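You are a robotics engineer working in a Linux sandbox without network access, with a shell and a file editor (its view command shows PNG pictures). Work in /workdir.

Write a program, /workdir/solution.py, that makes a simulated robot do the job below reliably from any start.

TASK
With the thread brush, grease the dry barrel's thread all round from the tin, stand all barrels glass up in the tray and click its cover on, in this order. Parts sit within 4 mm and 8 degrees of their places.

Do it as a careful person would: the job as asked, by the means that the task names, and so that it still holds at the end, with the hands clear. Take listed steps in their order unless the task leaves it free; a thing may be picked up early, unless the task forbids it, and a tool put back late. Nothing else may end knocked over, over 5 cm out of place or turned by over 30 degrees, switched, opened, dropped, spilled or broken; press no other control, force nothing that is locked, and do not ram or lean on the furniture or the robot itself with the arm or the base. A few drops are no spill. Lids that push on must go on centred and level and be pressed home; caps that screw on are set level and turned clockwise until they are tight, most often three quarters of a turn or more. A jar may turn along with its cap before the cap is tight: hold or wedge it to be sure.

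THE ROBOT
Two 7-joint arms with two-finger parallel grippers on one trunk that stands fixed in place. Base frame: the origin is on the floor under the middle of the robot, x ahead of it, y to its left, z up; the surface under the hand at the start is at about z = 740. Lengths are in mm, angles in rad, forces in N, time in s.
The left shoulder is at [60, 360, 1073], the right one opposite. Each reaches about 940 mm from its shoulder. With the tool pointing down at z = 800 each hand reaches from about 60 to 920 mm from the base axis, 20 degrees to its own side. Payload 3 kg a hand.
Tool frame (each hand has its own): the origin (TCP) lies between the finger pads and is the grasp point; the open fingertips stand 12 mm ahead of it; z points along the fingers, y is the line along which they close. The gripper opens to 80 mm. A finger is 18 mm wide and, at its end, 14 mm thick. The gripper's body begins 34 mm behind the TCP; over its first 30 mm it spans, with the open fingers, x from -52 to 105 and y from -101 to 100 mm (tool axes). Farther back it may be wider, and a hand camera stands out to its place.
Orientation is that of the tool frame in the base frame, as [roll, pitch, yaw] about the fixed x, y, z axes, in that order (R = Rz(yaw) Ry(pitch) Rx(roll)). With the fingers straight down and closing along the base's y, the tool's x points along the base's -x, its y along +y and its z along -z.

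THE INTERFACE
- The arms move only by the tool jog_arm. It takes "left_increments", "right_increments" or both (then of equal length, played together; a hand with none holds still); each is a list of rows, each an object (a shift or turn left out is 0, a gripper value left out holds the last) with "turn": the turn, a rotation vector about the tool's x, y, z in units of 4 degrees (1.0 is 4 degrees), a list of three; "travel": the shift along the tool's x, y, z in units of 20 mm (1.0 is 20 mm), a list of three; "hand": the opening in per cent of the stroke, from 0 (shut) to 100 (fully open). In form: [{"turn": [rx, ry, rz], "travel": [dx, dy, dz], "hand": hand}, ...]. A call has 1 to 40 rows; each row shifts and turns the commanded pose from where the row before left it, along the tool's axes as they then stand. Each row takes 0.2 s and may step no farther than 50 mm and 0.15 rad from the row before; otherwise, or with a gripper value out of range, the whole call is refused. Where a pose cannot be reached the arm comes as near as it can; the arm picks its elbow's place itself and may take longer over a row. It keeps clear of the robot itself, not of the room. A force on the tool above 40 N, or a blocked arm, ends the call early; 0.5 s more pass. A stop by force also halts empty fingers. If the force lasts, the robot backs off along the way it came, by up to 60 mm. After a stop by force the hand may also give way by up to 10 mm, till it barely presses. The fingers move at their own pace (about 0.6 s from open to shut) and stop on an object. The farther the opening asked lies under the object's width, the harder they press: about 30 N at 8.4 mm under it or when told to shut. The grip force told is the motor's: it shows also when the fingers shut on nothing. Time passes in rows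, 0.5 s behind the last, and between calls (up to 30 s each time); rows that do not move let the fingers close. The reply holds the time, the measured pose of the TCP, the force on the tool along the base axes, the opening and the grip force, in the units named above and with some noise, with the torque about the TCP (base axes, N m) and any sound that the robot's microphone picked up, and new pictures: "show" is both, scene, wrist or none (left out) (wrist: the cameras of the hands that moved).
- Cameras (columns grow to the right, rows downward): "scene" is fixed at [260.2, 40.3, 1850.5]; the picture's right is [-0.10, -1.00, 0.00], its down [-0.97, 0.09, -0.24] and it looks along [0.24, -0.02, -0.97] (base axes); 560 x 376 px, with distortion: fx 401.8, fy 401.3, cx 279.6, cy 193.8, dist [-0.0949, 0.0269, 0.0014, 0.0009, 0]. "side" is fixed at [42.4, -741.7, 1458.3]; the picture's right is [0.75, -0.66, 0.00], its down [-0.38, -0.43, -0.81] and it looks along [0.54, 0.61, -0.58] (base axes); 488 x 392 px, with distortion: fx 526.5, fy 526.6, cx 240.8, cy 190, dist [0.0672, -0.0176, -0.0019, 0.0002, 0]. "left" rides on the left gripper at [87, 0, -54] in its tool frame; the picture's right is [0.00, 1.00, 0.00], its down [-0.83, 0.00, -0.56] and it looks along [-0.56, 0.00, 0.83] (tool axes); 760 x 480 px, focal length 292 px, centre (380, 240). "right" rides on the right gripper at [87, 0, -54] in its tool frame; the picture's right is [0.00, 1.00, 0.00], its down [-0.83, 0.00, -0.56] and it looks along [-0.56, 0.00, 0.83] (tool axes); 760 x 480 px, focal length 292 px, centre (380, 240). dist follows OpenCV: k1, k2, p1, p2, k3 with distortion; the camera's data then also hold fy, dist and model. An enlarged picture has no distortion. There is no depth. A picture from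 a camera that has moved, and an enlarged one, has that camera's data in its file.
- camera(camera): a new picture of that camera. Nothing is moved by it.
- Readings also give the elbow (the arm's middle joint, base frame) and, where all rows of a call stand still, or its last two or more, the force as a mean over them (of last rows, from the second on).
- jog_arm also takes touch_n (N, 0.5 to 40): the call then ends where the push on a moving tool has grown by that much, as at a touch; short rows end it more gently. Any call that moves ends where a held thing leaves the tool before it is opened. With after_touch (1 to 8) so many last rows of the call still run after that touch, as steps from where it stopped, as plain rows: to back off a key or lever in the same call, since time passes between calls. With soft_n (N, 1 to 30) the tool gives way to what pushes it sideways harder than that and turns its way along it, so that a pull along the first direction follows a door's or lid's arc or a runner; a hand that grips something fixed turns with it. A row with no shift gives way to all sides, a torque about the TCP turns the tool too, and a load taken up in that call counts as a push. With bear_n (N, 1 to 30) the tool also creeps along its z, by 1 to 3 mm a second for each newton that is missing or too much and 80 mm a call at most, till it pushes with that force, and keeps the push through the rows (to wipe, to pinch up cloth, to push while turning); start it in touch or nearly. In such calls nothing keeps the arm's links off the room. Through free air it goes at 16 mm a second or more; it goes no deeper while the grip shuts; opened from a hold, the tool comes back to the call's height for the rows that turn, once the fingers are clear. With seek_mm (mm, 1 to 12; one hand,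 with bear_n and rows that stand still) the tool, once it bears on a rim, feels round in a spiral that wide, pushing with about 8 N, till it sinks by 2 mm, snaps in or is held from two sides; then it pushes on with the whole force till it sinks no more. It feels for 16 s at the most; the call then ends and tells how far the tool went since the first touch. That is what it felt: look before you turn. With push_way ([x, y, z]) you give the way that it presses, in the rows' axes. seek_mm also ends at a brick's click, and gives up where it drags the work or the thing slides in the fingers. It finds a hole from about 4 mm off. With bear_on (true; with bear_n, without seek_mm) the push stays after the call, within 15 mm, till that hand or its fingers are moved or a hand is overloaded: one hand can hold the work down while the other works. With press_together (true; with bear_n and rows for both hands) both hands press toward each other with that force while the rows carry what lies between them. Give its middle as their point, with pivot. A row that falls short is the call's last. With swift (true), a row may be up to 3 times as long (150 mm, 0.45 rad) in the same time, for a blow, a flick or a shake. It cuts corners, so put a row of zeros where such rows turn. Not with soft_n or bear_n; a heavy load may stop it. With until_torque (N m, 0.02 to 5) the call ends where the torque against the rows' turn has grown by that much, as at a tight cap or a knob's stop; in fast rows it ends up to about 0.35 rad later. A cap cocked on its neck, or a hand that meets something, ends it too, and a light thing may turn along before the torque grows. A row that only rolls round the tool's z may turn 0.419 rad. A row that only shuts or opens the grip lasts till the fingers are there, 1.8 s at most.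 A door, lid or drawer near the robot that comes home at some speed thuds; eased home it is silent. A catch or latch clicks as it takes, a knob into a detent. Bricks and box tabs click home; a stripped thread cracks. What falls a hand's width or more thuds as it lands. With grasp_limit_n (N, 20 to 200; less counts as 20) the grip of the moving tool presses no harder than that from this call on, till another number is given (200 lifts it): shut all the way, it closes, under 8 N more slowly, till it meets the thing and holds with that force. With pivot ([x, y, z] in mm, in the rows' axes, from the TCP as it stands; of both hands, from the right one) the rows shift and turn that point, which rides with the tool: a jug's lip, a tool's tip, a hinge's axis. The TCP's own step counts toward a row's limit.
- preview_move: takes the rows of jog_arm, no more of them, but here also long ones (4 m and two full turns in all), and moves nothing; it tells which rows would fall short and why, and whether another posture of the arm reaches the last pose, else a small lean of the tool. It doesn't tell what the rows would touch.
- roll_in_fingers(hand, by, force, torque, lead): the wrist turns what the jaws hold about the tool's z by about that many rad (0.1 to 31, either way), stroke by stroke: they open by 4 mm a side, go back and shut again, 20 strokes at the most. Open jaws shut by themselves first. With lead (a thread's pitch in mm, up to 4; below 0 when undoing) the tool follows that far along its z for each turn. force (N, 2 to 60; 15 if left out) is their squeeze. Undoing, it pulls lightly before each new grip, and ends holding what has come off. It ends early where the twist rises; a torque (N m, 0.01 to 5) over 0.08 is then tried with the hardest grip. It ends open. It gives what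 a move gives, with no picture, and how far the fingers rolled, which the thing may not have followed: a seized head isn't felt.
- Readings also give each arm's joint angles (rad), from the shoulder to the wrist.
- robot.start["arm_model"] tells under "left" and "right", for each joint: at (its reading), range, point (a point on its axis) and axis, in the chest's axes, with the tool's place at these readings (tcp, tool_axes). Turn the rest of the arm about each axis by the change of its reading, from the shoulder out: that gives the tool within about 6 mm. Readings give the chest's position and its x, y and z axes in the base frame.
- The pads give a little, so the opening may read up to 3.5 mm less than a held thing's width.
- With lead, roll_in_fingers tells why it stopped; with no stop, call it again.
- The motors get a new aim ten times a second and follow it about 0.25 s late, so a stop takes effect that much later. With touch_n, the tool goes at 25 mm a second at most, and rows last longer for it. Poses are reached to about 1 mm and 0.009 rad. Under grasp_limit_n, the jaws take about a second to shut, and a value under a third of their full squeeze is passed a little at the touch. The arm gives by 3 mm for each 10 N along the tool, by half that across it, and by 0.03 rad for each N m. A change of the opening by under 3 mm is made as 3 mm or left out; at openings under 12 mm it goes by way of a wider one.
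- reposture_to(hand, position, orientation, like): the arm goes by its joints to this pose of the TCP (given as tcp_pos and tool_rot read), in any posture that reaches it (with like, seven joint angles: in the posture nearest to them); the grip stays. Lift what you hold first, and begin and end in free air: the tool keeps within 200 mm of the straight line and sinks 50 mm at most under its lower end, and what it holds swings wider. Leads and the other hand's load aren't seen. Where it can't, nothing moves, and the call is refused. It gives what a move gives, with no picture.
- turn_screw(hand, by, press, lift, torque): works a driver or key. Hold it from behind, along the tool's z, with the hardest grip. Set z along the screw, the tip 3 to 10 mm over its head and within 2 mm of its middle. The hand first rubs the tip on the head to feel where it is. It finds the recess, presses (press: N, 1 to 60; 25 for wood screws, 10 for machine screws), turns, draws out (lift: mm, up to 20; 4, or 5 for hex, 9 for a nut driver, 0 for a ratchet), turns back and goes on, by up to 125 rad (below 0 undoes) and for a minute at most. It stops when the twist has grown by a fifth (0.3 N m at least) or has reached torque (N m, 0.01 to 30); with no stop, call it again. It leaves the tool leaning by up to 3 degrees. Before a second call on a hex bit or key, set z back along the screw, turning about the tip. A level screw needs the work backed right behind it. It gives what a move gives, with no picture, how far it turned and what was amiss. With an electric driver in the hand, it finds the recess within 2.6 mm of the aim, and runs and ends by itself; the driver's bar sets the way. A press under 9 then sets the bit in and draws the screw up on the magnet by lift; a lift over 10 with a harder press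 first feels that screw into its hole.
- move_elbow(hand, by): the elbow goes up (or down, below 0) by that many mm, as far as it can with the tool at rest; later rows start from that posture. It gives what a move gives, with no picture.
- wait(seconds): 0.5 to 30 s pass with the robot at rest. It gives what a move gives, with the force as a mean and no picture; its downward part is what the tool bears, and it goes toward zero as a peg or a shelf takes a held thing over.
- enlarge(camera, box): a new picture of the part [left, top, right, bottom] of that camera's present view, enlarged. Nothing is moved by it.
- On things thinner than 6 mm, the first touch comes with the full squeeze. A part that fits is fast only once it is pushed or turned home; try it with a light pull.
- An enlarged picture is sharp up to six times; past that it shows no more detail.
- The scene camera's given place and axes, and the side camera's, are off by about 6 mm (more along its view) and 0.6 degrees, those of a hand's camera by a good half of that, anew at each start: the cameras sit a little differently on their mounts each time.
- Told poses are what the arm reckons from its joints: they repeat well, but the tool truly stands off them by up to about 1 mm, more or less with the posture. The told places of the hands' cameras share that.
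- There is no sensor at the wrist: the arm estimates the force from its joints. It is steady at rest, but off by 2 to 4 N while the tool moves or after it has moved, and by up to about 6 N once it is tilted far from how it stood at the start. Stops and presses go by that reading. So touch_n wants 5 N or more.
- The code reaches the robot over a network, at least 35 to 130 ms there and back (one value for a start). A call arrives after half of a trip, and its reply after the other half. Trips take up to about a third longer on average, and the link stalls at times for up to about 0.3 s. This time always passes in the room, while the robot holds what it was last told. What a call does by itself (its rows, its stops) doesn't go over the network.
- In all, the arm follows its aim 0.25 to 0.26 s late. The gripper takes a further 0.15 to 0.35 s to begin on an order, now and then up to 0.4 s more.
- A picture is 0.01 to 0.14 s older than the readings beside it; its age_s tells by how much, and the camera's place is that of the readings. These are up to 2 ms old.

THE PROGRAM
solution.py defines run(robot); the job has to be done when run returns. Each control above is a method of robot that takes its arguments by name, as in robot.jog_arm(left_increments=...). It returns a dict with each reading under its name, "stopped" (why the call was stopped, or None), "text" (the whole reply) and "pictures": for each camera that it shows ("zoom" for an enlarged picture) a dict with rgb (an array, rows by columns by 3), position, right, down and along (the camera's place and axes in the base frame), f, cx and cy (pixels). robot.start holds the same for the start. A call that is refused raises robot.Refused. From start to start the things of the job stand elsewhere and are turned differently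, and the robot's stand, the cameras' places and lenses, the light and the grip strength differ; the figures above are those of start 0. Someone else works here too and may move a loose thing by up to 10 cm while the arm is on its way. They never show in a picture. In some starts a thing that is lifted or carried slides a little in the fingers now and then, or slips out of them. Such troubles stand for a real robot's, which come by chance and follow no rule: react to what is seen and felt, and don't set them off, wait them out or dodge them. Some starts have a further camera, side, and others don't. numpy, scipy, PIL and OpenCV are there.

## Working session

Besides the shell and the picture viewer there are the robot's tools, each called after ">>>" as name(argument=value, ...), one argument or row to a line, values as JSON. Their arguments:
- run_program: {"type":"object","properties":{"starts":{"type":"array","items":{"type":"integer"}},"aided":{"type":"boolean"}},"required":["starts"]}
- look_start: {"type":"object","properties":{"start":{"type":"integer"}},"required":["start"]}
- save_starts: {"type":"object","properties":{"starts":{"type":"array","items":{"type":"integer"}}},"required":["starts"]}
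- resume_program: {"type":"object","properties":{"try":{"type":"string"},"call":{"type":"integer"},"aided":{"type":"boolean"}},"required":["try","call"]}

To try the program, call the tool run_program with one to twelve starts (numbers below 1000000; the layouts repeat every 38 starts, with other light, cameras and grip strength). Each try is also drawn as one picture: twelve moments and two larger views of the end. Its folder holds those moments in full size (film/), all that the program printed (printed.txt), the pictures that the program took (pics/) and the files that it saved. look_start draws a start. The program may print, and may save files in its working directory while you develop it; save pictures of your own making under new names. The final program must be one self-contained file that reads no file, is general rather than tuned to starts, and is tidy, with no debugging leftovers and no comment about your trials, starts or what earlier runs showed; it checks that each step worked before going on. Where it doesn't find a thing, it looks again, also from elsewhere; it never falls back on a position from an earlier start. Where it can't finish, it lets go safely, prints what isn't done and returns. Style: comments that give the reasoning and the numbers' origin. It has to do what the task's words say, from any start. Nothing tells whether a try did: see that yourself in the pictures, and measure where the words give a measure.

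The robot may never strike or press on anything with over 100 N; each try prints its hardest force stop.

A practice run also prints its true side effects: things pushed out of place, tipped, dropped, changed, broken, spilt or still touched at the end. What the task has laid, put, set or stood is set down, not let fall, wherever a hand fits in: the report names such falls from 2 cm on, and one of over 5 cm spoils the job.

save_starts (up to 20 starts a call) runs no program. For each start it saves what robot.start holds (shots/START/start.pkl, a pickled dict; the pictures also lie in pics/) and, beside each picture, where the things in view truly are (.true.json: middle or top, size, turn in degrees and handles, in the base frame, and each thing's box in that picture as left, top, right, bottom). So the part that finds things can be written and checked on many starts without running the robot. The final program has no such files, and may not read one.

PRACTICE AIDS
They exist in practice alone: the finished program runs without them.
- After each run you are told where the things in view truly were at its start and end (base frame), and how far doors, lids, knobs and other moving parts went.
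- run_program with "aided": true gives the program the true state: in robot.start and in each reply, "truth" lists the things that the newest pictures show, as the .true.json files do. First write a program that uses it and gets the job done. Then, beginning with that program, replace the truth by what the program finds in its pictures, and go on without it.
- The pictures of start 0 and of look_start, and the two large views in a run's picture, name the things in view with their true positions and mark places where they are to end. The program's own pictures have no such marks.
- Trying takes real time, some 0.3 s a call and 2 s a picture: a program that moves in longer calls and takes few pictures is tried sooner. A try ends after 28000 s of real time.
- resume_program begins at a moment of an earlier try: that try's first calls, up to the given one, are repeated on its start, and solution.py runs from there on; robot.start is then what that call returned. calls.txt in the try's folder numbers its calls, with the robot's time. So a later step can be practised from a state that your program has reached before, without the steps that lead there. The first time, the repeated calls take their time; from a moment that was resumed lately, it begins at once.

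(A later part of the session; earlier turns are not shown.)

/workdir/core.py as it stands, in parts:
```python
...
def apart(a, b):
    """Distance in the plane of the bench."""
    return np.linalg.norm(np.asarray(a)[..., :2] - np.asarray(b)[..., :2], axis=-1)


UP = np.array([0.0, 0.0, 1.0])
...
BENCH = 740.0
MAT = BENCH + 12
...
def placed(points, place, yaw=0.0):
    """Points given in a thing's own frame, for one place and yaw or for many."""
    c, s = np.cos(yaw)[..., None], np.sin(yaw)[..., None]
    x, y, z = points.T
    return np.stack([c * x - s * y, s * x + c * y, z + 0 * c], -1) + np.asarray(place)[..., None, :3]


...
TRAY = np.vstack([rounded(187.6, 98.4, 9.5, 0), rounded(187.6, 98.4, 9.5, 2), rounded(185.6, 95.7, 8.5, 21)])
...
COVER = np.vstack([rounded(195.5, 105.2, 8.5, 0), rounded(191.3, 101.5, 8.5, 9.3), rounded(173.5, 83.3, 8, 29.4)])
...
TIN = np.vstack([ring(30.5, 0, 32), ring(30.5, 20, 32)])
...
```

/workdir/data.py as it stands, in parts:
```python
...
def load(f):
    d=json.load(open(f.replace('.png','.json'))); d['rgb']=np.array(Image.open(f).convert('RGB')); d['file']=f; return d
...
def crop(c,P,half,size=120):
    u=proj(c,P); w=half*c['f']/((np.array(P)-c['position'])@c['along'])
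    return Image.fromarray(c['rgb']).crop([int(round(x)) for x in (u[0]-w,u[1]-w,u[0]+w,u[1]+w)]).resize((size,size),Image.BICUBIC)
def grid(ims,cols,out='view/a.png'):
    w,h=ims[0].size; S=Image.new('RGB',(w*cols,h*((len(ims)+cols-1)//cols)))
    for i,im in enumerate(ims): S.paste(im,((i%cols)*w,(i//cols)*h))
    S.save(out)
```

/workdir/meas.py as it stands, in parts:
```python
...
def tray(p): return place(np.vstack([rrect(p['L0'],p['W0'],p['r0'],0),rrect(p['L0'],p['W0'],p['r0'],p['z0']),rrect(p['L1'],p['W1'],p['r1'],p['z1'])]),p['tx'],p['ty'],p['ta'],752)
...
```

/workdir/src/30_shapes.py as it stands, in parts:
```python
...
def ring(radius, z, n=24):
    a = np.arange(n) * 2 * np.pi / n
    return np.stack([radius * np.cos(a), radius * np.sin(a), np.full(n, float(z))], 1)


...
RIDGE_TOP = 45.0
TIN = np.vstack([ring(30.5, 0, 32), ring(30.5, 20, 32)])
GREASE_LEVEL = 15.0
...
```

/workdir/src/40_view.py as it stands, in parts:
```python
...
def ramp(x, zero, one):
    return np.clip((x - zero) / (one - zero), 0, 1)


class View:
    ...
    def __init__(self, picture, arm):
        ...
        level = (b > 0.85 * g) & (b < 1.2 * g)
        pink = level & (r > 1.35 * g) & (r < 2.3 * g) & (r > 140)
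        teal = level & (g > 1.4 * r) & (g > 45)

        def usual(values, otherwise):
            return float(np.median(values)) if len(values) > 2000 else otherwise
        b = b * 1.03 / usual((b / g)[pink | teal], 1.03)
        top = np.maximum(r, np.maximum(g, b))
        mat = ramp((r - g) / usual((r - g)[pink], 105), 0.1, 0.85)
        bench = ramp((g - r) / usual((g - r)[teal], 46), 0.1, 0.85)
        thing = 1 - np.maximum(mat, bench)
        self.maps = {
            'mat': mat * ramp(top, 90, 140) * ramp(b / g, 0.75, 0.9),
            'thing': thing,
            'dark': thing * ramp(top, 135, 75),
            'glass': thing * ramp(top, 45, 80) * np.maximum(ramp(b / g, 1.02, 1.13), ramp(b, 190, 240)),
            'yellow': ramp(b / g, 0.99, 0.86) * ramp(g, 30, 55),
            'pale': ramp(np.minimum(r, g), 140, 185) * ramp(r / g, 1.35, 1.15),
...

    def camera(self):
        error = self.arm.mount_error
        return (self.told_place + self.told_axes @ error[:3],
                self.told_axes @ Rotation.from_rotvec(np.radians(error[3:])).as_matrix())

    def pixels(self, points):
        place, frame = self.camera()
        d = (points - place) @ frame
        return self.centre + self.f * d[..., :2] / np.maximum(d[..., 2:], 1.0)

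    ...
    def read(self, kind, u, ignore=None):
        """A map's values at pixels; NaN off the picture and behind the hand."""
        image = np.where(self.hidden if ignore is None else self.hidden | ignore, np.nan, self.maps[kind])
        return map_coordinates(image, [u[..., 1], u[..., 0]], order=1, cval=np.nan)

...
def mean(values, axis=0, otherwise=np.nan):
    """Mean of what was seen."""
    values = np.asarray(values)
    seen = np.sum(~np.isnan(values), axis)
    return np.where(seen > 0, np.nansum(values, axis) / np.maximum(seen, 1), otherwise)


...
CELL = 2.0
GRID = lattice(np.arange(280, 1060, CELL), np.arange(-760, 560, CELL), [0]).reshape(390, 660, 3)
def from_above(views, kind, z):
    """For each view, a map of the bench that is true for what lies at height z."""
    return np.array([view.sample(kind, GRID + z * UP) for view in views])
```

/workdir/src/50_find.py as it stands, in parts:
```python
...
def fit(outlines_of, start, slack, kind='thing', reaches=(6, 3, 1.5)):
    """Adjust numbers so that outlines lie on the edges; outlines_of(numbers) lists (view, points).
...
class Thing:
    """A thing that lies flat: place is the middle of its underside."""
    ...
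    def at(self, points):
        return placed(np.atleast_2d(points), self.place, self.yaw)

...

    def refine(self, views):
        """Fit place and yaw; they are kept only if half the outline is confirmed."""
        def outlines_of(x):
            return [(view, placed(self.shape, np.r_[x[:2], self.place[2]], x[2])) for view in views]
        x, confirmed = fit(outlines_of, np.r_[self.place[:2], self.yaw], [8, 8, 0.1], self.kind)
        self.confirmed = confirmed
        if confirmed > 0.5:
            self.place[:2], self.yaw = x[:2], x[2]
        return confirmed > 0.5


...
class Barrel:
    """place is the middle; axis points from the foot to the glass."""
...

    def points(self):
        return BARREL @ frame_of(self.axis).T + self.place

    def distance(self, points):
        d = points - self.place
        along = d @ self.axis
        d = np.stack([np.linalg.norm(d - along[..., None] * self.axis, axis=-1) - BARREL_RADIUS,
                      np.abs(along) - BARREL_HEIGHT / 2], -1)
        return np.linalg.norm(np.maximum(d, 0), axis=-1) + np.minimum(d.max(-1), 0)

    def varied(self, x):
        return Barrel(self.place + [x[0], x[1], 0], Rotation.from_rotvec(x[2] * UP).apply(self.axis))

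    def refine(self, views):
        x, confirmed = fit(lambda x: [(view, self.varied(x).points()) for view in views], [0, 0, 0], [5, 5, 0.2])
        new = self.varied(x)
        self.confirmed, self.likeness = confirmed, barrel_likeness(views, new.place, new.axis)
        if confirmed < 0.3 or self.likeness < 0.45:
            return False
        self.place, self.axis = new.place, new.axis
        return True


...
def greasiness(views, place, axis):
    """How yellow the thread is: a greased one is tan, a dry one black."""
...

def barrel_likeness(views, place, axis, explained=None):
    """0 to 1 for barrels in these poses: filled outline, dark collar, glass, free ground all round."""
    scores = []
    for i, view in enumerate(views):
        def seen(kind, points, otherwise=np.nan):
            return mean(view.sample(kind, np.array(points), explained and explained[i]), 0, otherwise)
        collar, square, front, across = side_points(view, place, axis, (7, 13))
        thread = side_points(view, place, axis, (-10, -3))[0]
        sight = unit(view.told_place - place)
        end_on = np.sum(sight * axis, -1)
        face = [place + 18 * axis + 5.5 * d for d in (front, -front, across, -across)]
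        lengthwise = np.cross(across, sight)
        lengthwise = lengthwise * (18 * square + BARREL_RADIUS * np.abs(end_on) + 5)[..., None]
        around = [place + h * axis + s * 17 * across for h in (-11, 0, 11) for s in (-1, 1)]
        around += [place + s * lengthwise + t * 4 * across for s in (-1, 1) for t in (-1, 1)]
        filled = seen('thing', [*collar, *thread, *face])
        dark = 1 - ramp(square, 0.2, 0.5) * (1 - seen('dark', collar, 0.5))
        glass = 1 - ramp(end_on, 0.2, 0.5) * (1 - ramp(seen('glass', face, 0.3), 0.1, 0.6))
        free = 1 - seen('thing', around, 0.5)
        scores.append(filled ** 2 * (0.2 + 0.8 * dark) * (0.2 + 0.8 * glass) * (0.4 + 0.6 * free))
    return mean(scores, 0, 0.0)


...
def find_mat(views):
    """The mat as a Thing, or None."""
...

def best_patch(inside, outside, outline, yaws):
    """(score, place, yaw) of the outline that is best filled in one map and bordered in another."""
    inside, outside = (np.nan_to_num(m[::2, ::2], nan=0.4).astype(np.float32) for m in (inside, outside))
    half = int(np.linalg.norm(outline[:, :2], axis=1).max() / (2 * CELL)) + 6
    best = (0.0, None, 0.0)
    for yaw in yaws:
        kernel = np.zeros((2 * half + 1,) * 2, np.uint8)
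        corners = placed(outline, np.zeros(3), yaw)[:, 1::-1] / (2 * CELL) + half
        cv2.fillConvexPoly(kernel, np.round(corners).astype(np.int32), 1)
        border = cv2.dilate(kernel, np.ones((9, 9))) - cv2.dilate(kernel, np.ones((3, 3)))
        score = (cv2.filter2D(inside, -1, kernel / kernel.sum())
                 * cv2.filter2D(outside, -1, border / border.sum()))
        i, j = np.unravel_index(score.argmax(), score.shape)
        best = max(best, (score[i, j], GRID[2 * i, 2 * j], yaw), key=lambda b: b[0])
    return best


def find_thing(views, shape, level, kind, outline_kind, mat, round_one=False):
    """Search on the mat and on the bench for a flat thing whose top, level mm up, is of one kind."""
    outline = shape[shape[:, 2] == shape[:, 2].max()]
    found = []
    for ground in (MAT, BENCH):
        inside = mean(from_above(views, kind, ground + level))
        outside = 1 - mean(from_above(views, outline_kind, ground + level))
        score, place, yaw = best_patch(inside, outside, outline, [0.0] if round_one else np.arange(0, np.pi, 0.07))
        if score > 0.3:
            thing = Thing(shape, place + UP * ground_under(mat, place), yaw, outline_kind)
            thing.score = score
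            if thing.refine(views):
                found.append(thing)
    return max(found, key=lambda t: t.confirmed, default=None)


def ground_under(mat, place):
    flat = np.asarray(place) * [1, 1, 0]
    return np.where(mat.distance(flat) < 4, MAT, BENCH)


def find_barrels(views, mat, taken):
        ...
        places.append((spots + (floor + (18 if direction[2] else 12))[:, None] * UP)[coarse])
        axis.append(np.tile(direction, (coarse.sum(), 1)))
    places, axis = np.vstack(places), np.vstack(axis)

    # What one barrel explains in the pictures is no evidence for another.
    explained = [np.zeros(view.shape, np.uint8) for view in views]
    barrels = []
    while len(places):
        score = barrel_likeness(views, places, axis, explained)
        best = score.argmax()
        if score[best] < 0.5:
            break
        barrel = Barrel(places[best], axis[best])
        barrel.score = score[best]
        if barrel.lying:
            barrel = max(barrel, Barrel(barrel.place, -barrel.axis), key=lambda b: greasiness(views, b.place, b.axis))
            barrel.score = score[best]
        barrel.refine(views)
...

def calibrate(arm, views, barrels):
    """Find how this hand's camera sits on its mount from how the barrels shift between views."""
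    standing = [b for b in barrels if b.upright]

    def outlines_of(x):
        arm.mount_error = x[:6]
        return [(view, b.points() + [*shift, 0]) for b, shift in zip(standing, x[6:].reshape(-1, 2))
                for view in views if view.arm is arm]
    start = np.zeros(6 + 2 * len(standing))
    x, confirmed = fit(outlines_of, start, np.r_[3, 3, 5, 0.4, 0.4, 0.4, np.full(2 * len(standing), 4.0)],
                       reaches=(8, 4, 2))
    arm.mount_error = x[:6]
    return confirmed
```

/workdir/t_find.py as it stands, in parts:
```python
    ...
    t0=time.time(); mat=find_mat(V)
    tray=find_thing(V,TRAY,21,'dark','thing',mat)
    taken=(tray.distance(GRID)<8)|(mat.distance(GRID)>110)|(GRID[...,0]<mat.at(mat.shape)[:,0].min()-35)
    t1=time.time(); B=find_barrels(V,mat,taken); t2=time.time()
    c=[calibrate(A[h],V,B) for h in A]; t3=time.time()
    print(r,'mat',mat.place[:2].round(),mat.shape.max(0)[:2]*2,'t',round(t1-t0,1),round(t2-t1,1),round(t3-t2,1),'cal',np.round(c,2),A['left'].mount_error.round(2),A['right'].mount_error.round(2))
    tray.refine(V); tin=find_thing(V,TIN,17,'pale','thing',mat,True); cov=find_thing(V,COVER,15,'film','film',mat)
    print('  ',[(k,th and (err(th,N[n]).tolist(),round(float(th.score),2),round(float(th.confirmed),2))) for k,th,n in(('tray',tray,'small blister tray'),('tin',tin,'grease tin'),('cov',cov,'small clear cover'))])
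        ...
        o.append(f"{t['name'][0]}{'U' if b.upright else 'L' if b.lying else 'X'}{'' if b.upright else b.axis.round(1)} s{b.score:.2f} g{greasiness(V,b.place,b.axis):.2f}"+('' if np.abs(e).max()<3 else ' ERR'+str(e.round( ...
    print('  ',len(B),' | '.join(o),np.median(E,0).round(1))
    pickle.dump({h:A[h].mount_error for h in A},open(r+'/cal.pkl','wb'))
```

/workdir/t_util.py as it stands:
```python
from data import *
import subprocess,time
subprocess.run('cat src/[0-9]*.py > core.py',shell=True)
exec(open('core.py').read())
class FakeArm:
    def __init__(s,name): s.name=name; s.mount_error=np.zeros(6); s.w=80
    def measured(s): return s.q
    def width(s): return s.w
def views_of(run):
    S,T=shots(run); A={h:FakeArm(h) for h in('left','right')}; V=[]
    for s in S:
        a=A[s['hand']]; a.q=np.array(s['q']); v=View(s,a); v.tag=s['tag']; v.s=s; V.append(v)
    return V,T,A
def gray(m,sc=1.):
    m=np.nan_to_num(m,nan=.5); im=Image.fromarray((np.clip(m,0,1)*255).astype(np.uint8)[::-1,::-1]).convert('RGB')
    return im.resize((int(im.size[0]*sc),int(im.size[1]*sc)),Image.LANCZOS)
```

View /workdir/view/a.png

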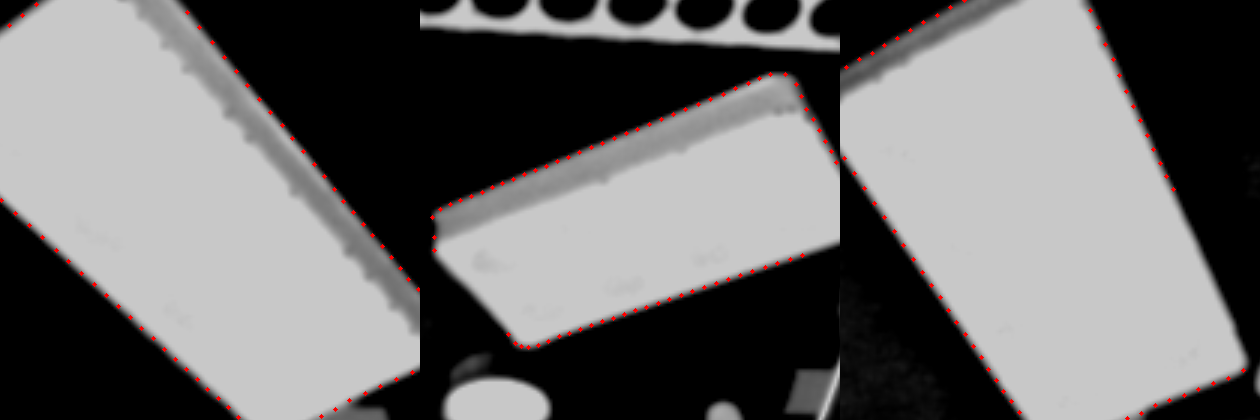

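```bash
cd /workdir; python3 - <<'E'
s=open('src/50_find.py').read()
a=s.index('def find_thing('); b=s.index('def ground_under')
s=s[:a]+'''def find_thing(views, mat, shape, level, top_kind, outline_kind='thing', yaws=np.arange(0, np.pi, 0.07)):
    """Roughly where a flat thing is whose top, level mm up, is of one kind; None if nowhere."""
    z = (MAT + BENCH) / 2 + level
    inside, outside = mean(from_above(views, top_kind, z)), 1 - mean(from_above(views, outline_kind, z))
    score, place, yaw = best_patch(inside, outside, shape[shape[:, 2] == shape[:, 2].max()], yaws)
    if score < 0.3:
        return None
    thing = Thing(shape, place + UP * ground_under(mat, place), yaw, outline_kind)
    thing.score = score
    return thing


'''+s[b:]
s=s.replace('''    def refine(self, views):
        """Fit place and yaw; they are kept only if half the outline is confirmed."""
        def outlines_of(x):
            return [(view, placed(self.shape, np.r_[x[:2], self.place[2]], x[2])) for view in views]
        x, confirmed = fit(outlines_of, np.r_[self.place[:2], self.yaw], [8, 8, 0.1], self.kind)
        self.confirmed = confirmed
        if confirmed > 0.5:
            self.place[:2], self.yaw = x[:2], x[2]
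        return confirmed > 0.5
''','''    def points(self):
        return self.at(self.shape)

    def varied(self, x):
        return Thing(self.shape, self.place + [x[0], x[1], 0], self.yaw + x[2], self.kind)

    def refine(self, views):
        """Fit place and yaw; they are kept only if half the outline is confirmed."""
        x, confirmed = fit(lambda x: [(view, self.varied(x).points()) for view in views], [0, 0, 0], [8, 8, 0.1],
                           self.kind, (10, 5, 3, 1.5))
        self.confirmed = confirmed
        if confirmed > 0.5:
            self.place, self.yaw = self.place + [x[0], x[1], 0], self.yaw + x[2]
        return confirmed > 0.5
''')
a=s.index('def calibrate(')
s=s[:a]+'''def calibrate(arm, views, things):
    """Find how this hand's camera sits on its mount from how things shift between its views."""
    def outlines_of(x):
        arm.mount_error = x[:6]
        shapes = [thing.varied(change).points() for thing, change in zip(things, x[6:].reshape(-1, 3))]
        return [(view, points) for view in views if view.arm is arm for points in shapes]
    slack = np.r_[3, 3, 5, 0.4, 0.4, 0.4, np.tile([4, 4, 0.05], len(things))]
    x, confirmed = fit(outlines_of, np.r_[arm.mount_error, np.zeros(3 * len(things))], slack, reaches=(9, 6, 3, 1.5))
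    arm.mount_error = x[:6]
    return confirmed


'''
s=s.replace('''        new = self.varied(x)
        self.confirmed''','''        new = self.varied(x)
        self.confirmed''').replace('''        return Barrel(self.place + [x[0], x[1], 0], Rotation.from_rotvec(x[2] * UP).apply(self.axis))''','''        return Barrel(self.place + [x[0], x[1], 0], placed(self.axis[None], np.zeros(3), x[2])[0])''')
open('src/50_find.py','w').write(s)
s=open('src/40_view.py').read()
s=s.replace('''    def camera(self):
        error = self.arm.mount_error
        return (self.told_place + self.told_axes @ error[:3],
                self.told_axes @ Rotation.from_rotvec(np.radians(error[3:])).as_matrix())

    def pixels(self, points):
        place, frame = self.camera()
        d = (points - place) @ frame
''','''    def pixels(self, points):
        error = self.arm.mount_error
        d = ((points - self.told_place) @ self.told_axes - error[:3]) @ cv2.Rodrigues(np.radians(error[3:]))[0]
''')
open('src/40_view.py','w').write(s)
s=open('t_find.py').read()
s=s.replace("find_thing(V,TRAY,21,'dark','thing',mat)","find_thing(V,mat,TRAY,21,'dark')").replace("calibrate(A[h],V,B)","calibrate(A[h],V,[tray]+[b for b in B if b.upright])")
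s=s.replace("tin=find_thing(V,TIN,17,'pale','thing',mat,True); cov=find_thing(V,COVER,15,'film','film',mat)","tin=find_thing(V,mat,TIN,17,'pale',yaws=[0.]); cov=find_thing(V,mat,COVER,15,'film','film'); tin.refine(V); cov.refine(V)")
open('t_find.py','w').write(s)
E
export OMP_NUM_THREADS=1; (python3 t_find.py 0 5 > view/o1.txt 2>&1 &); python3 t_find.py 5 11 > view/o2.txt 2>&1; sleep 5; cat view/o1.txt view/o2.txt
```

```text
runs/017_start43 mat [683.  93.] [540. 356.] t 0.9 1.6 0.2 cal [0.88 0.79] [-0.75  0.33 -1.13 -0.25  0.1   0.15] [ 3.14 -1.5   4.6   0.17  0.1  -0.28]
   [('tray', ([0.1, 1.4, -0.3], 0.77, 0.77)), ('tin', ([0.0, -2.0, -69.0], 0.83, 0.49)), ('cov', ([181.0, -64.0, -84.8], 0.59, 0.14))]
   1 fL[1. 0. 0.] s0.59 g0.98 ERR[-3.  2.  0.] [-3.  2.  0.]
runs/018_start42 mat [ 584. -108.] [354. 538.] t 0.8 2.7 1.4 cal [0.94 0.94] [ 0.25  3.73 -4.57 -0.06 -0.1  -0.16] [1.71 2.31 4.42 0.3  0.05 0.06]
   [('tray', ([0.9, -0.2, -0.0], 0.83, 0.96)), ('tin', ([2.0, -5.0, -87.0], 0.73, 0.45)), ('cov', ([431.0, -97.0, -83.8], 0.63, 0.13))]
   7 fL[-0.  1.  0.] s0.65 g1.00 | fU s0.56 g0.97 | fU s0.56 g0.94 | fX[-0. -0. -1.] s0.53 g0.00 ERR[47. 26.  0.] | fX[-0. -0. -1.] s0.57 g0.00 ERR[47. 58.  0.] | dX[ 0.  0. -1.] s0.52 g0.00 | fU s0.50 g0.95 [0.8 0.4 0. ]
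runs/018_start47 mat [634. -60.] [538. 358.] t 0.8 2.2 2.0 cal [0.89 0.92] [-0.35 -1.18 -0.4   0.01 -0.2  -0.14] [ 0.75 -2.36 -4.78  0.2   0.02 -0.44]
   [('tray', ([0.8, 0.7, -0.0], 0.8, 0.87)), ('tin', ([1.0, -5.0, 81.0], 0.74, 0.49)), ('cov', ([361.0, -27.0, -62.8], 0.72, 0.07))]
   4 dU s0.64 g0.00 | fU s0.62 g0.97 | fU s0.51 g0.96 | fU s0.51 g0.96 [0.4 0.3 0. ]
runs/018_start52 mat [682.  89.] [540. 354.] t 0.8 2.3 0.6 cal [0.86 0.88] [-2.48  0.35 -0.68  0.15  0.24  0.13] [ 0.35  1.   -1.32 -0.28 -0.06 -0.01]
   [('tray', ([0.4, -1.2, -0.4], 0.73, 0.85)), ('tin', ([2.0, -3.0, -87.0], 0.78, 0.46)), ('cov', ([-0.5, -1.3, -0.0], 0.59, 0.81))]
   6 fL[1.  0.1 0. ] s0.79 g0.96 | dU s0.55 g0.00 | fX[-0. -0. -1.] s0.53 g0.00 ERR[-40.  86.   0.] | dX[-0. -0. -1.] s0.51 g0.00 ERR[  33. -192.  -12.] | dX[-0. -0. -1.] s0.55 g0.00 ERR[  25. -216.  -12.] | dX[-0. -0. -1.] s0.58 g0.00 ERR[  17. -240.  -12.] [  9.2 -97.1  -6. ]
runs/018_start53 mat [731.  39.] [540. 352.] t 0.8 4.5 1.4 cal [0.93 0.9 ] [-0.98  1.51  1.87 -0.01 -0.25  0.46] [-0.2  -2.15 -3.38 -0.35 -0.27 -0.03]
   [('tray', ([-1.2, -1.3, 0.0], 0.82, 0.76)), ('tin', ([-0.1, -0.4, 88.9], 0.74, 0.53)), ('cov', ([-0.2, -1.2, -0.3], 0.56, 0.9))]
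   15 fX[ 0.  0. -1.] s0.63 g0.04 | fU s0.61 g0.94 | fX[ 0.  0. -1.] s0.60 g0.05 | fX[ 0.  0. -1.] s0.58 g0.03 | fL[0.7 0.7 0. ] s0.57 g0.81 ERR[-9. -7. -6.] | fU s0.56 g0.96 | fX[-0. -0. -1.] s0.56 g0.00 ERR[ 4. 72.  0.] | fX[-0. -0. -1.] s0.56 g0.00 ERR[-52.  76.   0.] | fX[-0. -0. -1.] s0.62 g0.00 ERR[-28.  76.   0.] | dX[-0. -0. -1.] s0.58 g0.00 ERR[21. 86.  0.] | dX[-0. -0. -1.] s0.57 g0.00 ERR[-7. 90.  0.] | dX[ 0.  0. -1.] s0.56 g0.00 | fU s0.55 g0.96 | fX[-0. -0. -1.] s0.53 g0.00 ERR[ 14. -87.   0.] | fX[-0. -0. -1.] s0.56 g0.00 ERR[-10. -87.   0.] [-0.6 -0.7  0. ]
numpy/_core/fromnumeric.py:3860: RuntimeWarning: Mean of empty slice.
  return _methods._mean(a, axis=axis, dtype=dtype,
numpy/_core/_methods.py:144: RuntimeWarning: invalid value encountered in scalar divide
  ret = ret.dtype.type(ret / rcount)
runs/018_start58 mat [682. -60.] [534. 354.] t 1.0 2.1 0.2 cal [0.92 0.97] [ 1.91 -4.19 -1.2  -0.08  0.04 -0.2 ] [-0.81  1.9  -6.04  0.26 -0.1   0.32]
   [('tray', ([-0.4, -0.2, 0.2], 0.81, 0.7)), ('tin', ([1.0, -2.0, -74.0], 0.77, 0.43)), ('cov', ([-42.0, -27.0, -86.6], 0.56, 0.13))]
   0  nan
runs/018_start60 mat [580.  -9.] [540. 354.] t 0.8 1.1 0.2 cal [0.91 0.83] [ 1.05  1.21  2.33 -0.36 -0.06  0.08] [ 3.42 -0.79  2.19  0.16 -0.32 -0.4 ]
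   [('tray', ([-0.1, 1.1, 0.0], 0.79, 0.73)), ('tin', ([3.0, -3.0, 80.0], 0.79, 0.39)), ('cov', ([315.0, -99.0, 85.2], 0.69, 0.1))]
   0  nan
runs/018_start64 mat [632. -61.] [536. 354.] t 0.8 1.6 0.2 cal [0.88 0.89] [-1.29 -1.28 -3.14 -0.14  0.43 -0.08] [-1.46  1.48  1.39  0.11 -0.07 -0.01]
   [('tray', ([-0.1, -0.8, -0.5], 0.77, 0.77)), ('tin', ([0.0, -5.0, -75.0], 0.79, 0.47)), ('cov', ([290.0, -42.0, -88.8], 0.59, 0.13))]
   0  nan
runs/018_start67 mat [631.  38.] [538. 352.] t 0.8 1.2 0.2 cal [0.92 0.94] [ 1.38  1.55  3.93  0.11  0.18 -0.14] [ 4.7  -0.64 -4.65 -0.4  -0.08 -0.06]
   [('tray', ([1.4, -1.1, -0.1], 0.76, 0.75)), ('tin', ([1.3, 0.9, -89.8], 0.82, 0.54)), ('cov', ([373.0, -71.0, 69.2], 0.68, 0.16))]
   1 fL[1. 0. 0.] s0.72 g0.96 [-1.6  0.1  0. ]
runs/018_start71 mat [ 583. -110.] [538. 356.] t 0.8 2.9 2.4 cal [0.95 0.97] [ 1.3  -0.33 -2.36  0.18 -0.33  0.07] [ 3.4  -0.38 -0.63  0.05  0.03 -0.23]
   [('tray', ([-0.7, 0.1, 0.6], 0.81, 0.77)), ('tin', ([-0.4, -0.3, 84.1], 0.81, 0.52)), ('cov', ([173.0, -10.0, 42.2], 0.69, 0.09))]
   7 fU s0.58 g0.99 | fL[-1.  0.  0.] s0.57 g0.43 ERR[ 5. -1. -6.] | fU s0.57 g0.97 | fU s0.56 g0.97 | dX[ 0.  0. -1.] s0.54 g0.00 | fU s0.54 g0.98 | fU s0.54 g0.96 [-1.  -0.1  0. ]
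runs/018_start73 mat [632. -61.] [544. 362.] t 0.8 2.2 0.5 cal [0.92 0.97] [-2.52 -0.47 -2.37  0.41 -0.13 -0.21] [-1.71 -0.77  3.98  0.02 -0.27 -0.16]
   [('tray', ([-0.6, -0.2, -0.1], 0.73, 0.93)), ('tin', ([2.0, -5.0, 84.0], 0.76, 0.45)), ('cov', ([251.0, -31.0, -66.8], 0.67, 0.08))]
   4 fU s0.67 g0.92 | fL[1. 0. 0.] s0.56 g0.98 | fX[-0. -0. -1.] s0.54 g0.00 ERR[195.  -9. -12.] | fX[-0. -0. -1.] s0.53 g0.00 ERR[195.  15. -12.] [98.   0.7 -6. ]
```

```bash
cd /workdir; python3 - <<'E'
s=open('src/40_view.py').read()
s=s.replace("usual((r - g)[pink], 105), 0.1, 0.85)","usual((r - g)[pink], 105), 0.25, 0.8)").replace("usual((g - r)[teal], 46), 0.1, 0.85)","usual((g - r)[teal], 46), 0.2, 0.8)")
open('src/40_view.py','w').write(s)
s=open('src/30_shapes.py').read()
s=s.replace("TIN = np.vstack([ring(30.5, 0, 32), ring(30.5, 20, 32)])","TIN = ring(30, 20, 32)")
open('src/30_shapes.py','w').write(s)
s=open('src/50_find.py').read()
s=s.replace("(0.2 + 0.8 * glass) * (0.4 + 0.6 * free))","(0.2 + 0.8 * glass) * ramp(free, 0.1, 0.8))")
s=s.replace("score = barrel_likeness(views, places, axis, explained)\n","score = barrel_likeness(views, places, axis, explained) * (0.88 + 0.12 * axis[:, 2])\n")
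a=s.index('def best_patch('); b=s.index('def ground_under')
s=s[:a]+'''def search(views, mat, shape, filling, kind, yaws=np.arange(0, np.pi, 0.07)):
    """Places for a flat thing, the likeliest first: its top filled with one kind, clear all round."""
    top = shape[shape[:, 2] == shape[:, 2].max()]
    z = (MAT + BENCH) / 2 + top[0, 2]
    inside = mean(from_above(views, filling, z), 0, 0.4)[::2, ::2].astype(np.float32)
    outside = 1 - mean(from_above(views, kind, z), 0, 0.6)[::2, ::2].astype(np.float32)
    half = int(np.linalg.norm(top[:, :2], axis=1).max() / (2 * CELL)) + 6
    scores = []
    for yaw in yaws:
        kernel = np.zeros((2 * half + 1,) * 2, np.uint8)
        corners = placed(top, np.zeros(3), yaw)[:, 1::-1] / (2 * CELL) + half
        cv2.fillConvexPoly(kernel, np.round(corners).astype(np.int32), 1)
        border = cv2.dilate(kernel, np.ones((9, 9))) - cv2.dilate(kernel, np.ones((3, 3)))
        scores.append(cv2.filter2D(inside, -1, kernel / kernel.sum(), borderType=cv2.BORDER_CONSTANT)
                      * cv2.filter2D(outside, -1, border / border.sum(), borderType=cv2.BORDER_CONSTANT))
    scores, spots = np.array(scores), GRID[::2, ::2]
    while scores.max() > 0.35:
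        k, i, j = np.unravel_index(scores.argmax(), scores.shape)
        thing = Thing(shape, spots[i, j] + UP * ground_under(mat, spots[i, j]), yaws[k], kind)
        thing.score = scores.max()
        yield thing
        scores[:, apart(spots, thing.place) < 50] = 0


def first_confirmed(candidates, views):
    return next((thing for thing, _ in zip(candidates, range(6)) if thing.refine(views)), None)


'''+s[b:]
open('src/50_find.py','w').write(s)
s=open('t_find.py').read()
s=s.replace("tray=find_thing(V,mat,TRAY,21,'dark')","tray=next(search(V,mat,TRAY,'dark','thing')); [calibrate(A[h],V,[tray]) for h in A]; tray.refine(V); c0=[A[h].mount_error.copy() for h in A]; mat=find_mat(V)")
s=s.replace("tin=find_thing(V,mat,TIN,17,'pale',yaws=[0.]); cov=find_thing(V,mat,COVER,15,'film','film'); tin.refine(V); cov.refine(V)","tin=first_confirmed(search(V,mat,TIN,'pale','pale',[0.]),V); cov=first_confirmed(search(V,mat,COVER,'film','film'),V)")
s=s.replace("print(r,'mat',mat.place[:2].round(),mat.shape.max(0)[:2]*2,'t',round(t1-t0,1),round(t2-t1,1),round(t3-t2,1),'cal',np.round(c,2),A['left'].mount_error.round(2),A['right'].mount_error.round(2))","print(r[-7:],'cal',np.round(c,2),'dcal',max(np.abs(A[h].mount_error-k)[:3].max() for h,k in zip(A,c0)).round(1),end='')")
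s=s.replace("""o.append(f"{t['name'][0]}{'U' if b.upright else 'L' if b.lying else 'X'}{'' if b.upright else b.axis.round(1)} s{b.score:.2f} g{greasiness(V,b.place,b.axis):.2f}\"""","""o.append(f"{t['name'][0]}{'U' if b.upright else 'L' if b.lying else 'X'}{'' if b.upright else b.axis.round(1)} {b.score:.2f} {greasiness(V,b.place,b.axis):.1f}\"""").replace("' | '.join","'|'.join")
open('t_find.py','w').write(s)
E
cat > par.sh <<'E'
#!/bin/bash
export OMP_NUM_THREADS=1 OPENBLAS_NUM_THREADS=1; python3 $1 0 5 > view/o1.txt 2>&1 & python3 $1 5 11 > view/o2.txt 2>&1; wait; cat view/o1.txt view/o2.txt
E
chmod +x par.sh; ./par.sh t_find.py
```

```text
start43 cal [0.89 0.78] dcal 0.2   [('tray', ([0.0, 1.5, -0.2], 0.77, 0.83)), ('tin', ([0.7, 2.4, -70.5], 0.91, 0.86)), ('cov', ([-1.4, 4.2, 0.3], 0.65, 0.68))]
   6 fU 0.70 1.0|fU 0.61 0.9|dU 0.59 0.0|fU 0.58 0.9|fU 0.57 0.9|fU 0.54 1.0 [-0.2  1.2  0. ]
start42 cal [0.93 0.9 ] dcal 1.6   [('tray', ([1.0, -0.3, -0.1], 0.83, 0.97)), ('tin', ([0.8, 0.4, -86.4], 0.88, 0.82)), ('cov', ([1.0, 1.8, 0.2], 0.58, 0.78))]
   8 fU 0.94 1.0|fU 0.89 0.9|fU 0.83 1.0|dU 0.82 0.0|fU 0.82 1.0|fU 0.80 1.0|fU 0.71 1.0|fL[-0.  1.  0.] 0.71 1.0 [0.9 0.2 0. ]
start47 cal [0.91 0.91] dcal 3.3   [('tray', ([0.9, 0.6, -0.0], 0.8, 0.85)), ('tin', ([0.9, 0.7, 81.2], 0.86, 0.68)), ('cov', ([1.3, 2.0, 0.5], 0.72, 0.66))]
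   8 dU 0.96 0.0|fU 0.90 1.0|fU 0.87 0.9|fU 0.86 1.0|fU 0.85 1.0|fU 0.83 0.9|fU 0.78 0.9|fU 0.78 0.9 [0.5 0.3 0. ]
start52 cal [0.91 0.88] dcal 3.6   [('tray', ([1.0, 0.0, -0.1], 0.73, 0.81)), ('tin', ([1.2, 0.6, -86.5], 0.9, 0.8)), ('cov', ([0.8, 0.6, 0.2], 0.65, 0.85))]
   8 fU 0.77 1.0|fL[1.  0.1 0. ] 0.76 1.0|fU 0.73 1.0|fU 0.73 1.0|dU 0.72 0.0|fU 0.69 1.0|fU 0.68 1.0|fU 0.68 1.0 [0.6 0.1 0. ]
start53 cal [0.94 0.9 ] dcal 0.8   [('tray', ([-0.9, -1.3, 0.0], 0.83, 0.78)), ('tin', ([-0.6, -1.0, -83.5], 0.88, 0.79)), ('cov', ([-0.5, -1.2, -0.4], 0.66, 0.88))]
   8 fU 0.94 0.9|fU 0.94 0.9|fU 0.92 1.0|fU 0.92 1.0|fU 0.86 1.0|dU 0.86 0.0|fU 0.73 0.9|fL[0.7 0.7 0. ] 0.54 0.8 ERR[-9. -7. -6.] [-0.7 -1.2  0. ]
start58 cal [0.93 0.9 ] dcal 1.5   [('tray', ([-0.4, 0.2, 0.3], 0.81, 0.82)), ('tin', ([-0.3, 0.2, -73.1], 0.9, 0.76)), ('cov', ([1.5, 1.5, -0.3], 0.45, 0.58))]
   8 fU 0.82 0.9|fU 0.79 1.0|fU 0.78 1.0|fU 0.77 1.0|dU 0.75 0.0|fU 0.74 0.9|fU 0.56 1.0|fU 0.51 1.0 [0.3 0.4 0. ]
start60 cal [0.92 0.84] dcal 0.8   [('tray', ([-0.1, 1.3, -0.1], 0.79, 0.78)), ('tin', ([-0.6, 0.4, 81.5], 0.88, 0.71)), ('cov', ([-1.0, 2.2, -0.2], 0.68, 0.77))]
   8 fU 0.77 1.0|fU 0.71 0.9|fU 0.70 1.0|fU 0.69 0.9|fU 0.68 1.0|fU 0.65 1.0|fU 0.61 0.9|dU 0.59 0.0 [-0.5  1.1  0. ]
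start64 cal [0.91 0.84] dcal 2.4   [('tray', ([-0.1, -0.6, -0.5], 0.77, 0.82)), ('tin', ([-0.0, -1.0, -74.1], 0.9, 0.87)), ('cov', ([-0.2, -0.3, 0.0], 0.64, 0.83))]
   8 fU 0.72 1.0|fU 0.71 1.0|fU 0.68 1.0|fU 0.67 1.0|fU 0.66 0.9|dU 0.66 0.0|fU 0.65 1.0|fU 0.51 0.8 ERR[3. 1. 0.] [ 0.8 -0.6  0. ]
start67 cal [0.93 0.92] dcal 1.4   [('tray', ([0.9, -0.6, -0.2], 0.75, 0.79)), ('tin', ([0.6, -0.4, 89.9], 0.9, 0.72)), ('cov', ([0.5, 0.0, 0.3], 0.67, 0.81))]
   8 dU 0.90 0.0|fU 0.87 1.0|fU 0.86 0.9|fU 0.83 0.9|fU 0.82 0.9|fL[1. 0. 0.] 0.82 1.0|fU 0.82 1.0|fU 0.80 1.0 [ 0.4 -0.6  0. ]
start71 cal [0.96 0.95] dcal 0.4   [('tray', ([-0.6, 0.1, 0.6], 0.8, 0.74)), ('tin', ([-0.6, -0.0, 84.4], 0.9, 0.73)), ('cov', ([-1.2, 1.0, 0.2], 0.63, 0.9))]
   7 fU 0.90 1.0|fU 0.89 1.0|fU 0.86 1.0|fU 0.85 1.0|fU 0.85 1.0|fU 0.80 1.0|dU 0.79 0.0 [-1.  -0.1  0. ]
start73 cal [0.91 0.94] dcal 1.6   [('tray', ([-0.9, -0.0, 0.1], 0.72, 0.93)), ('tin', ([-2.3, 1.1, 86.8], 0.87, 0.59)), ('cov', ([-1.3, -0.2, 0.4], 0.6, 0.78))]
   7 fU 0.89 1.0|fU 0.89 1.0|fU 0.87 0.9|fU 0.86 0.9|dU 0.81 0.0|fU 0.80 1.0|fU 0.72 1.0 [-0.9 -0.3  0. ]
```

```bash
cd /workdir; python3 - <<'E'
s=open('src/50_find.py').read()
s=s.replace("free = 1 - seen('thing', around, 0.5)","free = 1 - 0.7 * seen('dark', around, 0.5) - 0.3 * seen('thing', around, 0.5)")
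s=s.replace("scores = []\n    for i, view in enumerate(views):\n        def seen","scores, weights = [], []\n    for i, view in enumerate(views):\n        def seen")
s=s.replace('''        scores.append(filled ** 2 * (0.2 + 0.8 * dark) * (0.2 + 0.8 * glass) * ramp(free, 0.1, 0.8))
    return mean(scores, 0, 0.0)''','''        scores.append(filled ** 2 * (0.2 + 0.8 * dark) * (0.2 + 0.8 * glass) * ramp(free, 0.2, 0.85))
        weights.append(np.where(np.isnan(filled), 0, (300 / np.linalg.norm(view.told_place - place, axis=-1)) ** 3))
        if DBG: print('  ',view.tag,view.arm.name,np.round([weights[-1],filled,dark,glass,free,scores[-1]],2))
    return np.nansum(np.multiply(scores, weights), 0) / (np.sum(weights, 0) + 0.02)''')
s=s.replace("def barrel_likeness(","DBG=0\ndef barrel_likeness(")
open('src/50_find.py','w').write(s)
E
cat > t_dbg.py <<'E'
exec(open('t_util.py').read())
import pickle
DBG=1
ims=[]
for r,p,a in (('017_start43',(891,194,752),(1,0,0)),('017_start43',(800,-118,770),UP),('018_start53',(901,55,770),UP),('018_start71',(387,-171,758),UP)):
    VV,T,A=views_of('runs/'+r); V=[v for v in VV if v.tag in('first','survey')]
    for h,e in pickle.load(open(f'runs/{r}/cal.pkl','rb')).items(): A[h].mount_error=e
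    print(r,p,barrel_likeness(V,np.array(p,float),np.array(a,float)))
    ims+=[crop(v.s,p,36,130) for v in V]
grid(ims,8)
E
python3 t_dbg.py | grep -v nan
```

```text
   first left [0.08 1.   0.72 1.   0.59 0.47]
   survey left [0.3  1.   0.93 1.   0.76 0.81]
   survey left [0.38 1.   1.   1.   0.67 0.73]
   survey right [0.1  1.   0.84 1.   0.65 0.6 ]
017_start43 (891, 194, 752) 0.702737214708402
   first left [0.12 0.82 0.73 1.   0.98 0.52]
   survey left [0.23 0.93 0.88 1.   0.96 0.79]
   survey left [0.13 0.89 0.86 1.   0.93 0.7 ]
   survey right [0.46 0.8  0.64 1.   0.99 0.45]
   survey right [0.9  0.65 0.43 1.   0.99 0.23]
   survey right [1.06 0.86 0.65 1.   1.   0.53]
   survey right [0.41 0.71 0.53 1.   0.92 0.32]
017_start43 (800, -118, 770) 0.4364591319401788
   first left [0.08 1.   1.   1.   0.51 0.48]
   survey left [0.38 1.   1.   1.   0.53 0.5 ]
   survey left [0.33 1.   1.   1.   0.78 0.9 ]
   survey right [0.37 0.99 1.   1.   0.72 0.78]
   survey right [0.31 1.   1.   0.4  0.8  0.48]
   survey right [0.15 1.   1.   1.   0.75 0.84]
018_start53 (901, 55, 770) 0.6648716619196434
   first left [0.41 1.   1.   1.   0.58 0.58]
   survey left [0.28 0.96 0.5  0.4  0.71 0.22]
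   survey right [0.41 1.   1.   1.   0.57 0.56]
   survey right [0.36 0.98 1.   1.   0.42 0.33]
018_start71 (387, -171, 758) 0.44125870517416904
```

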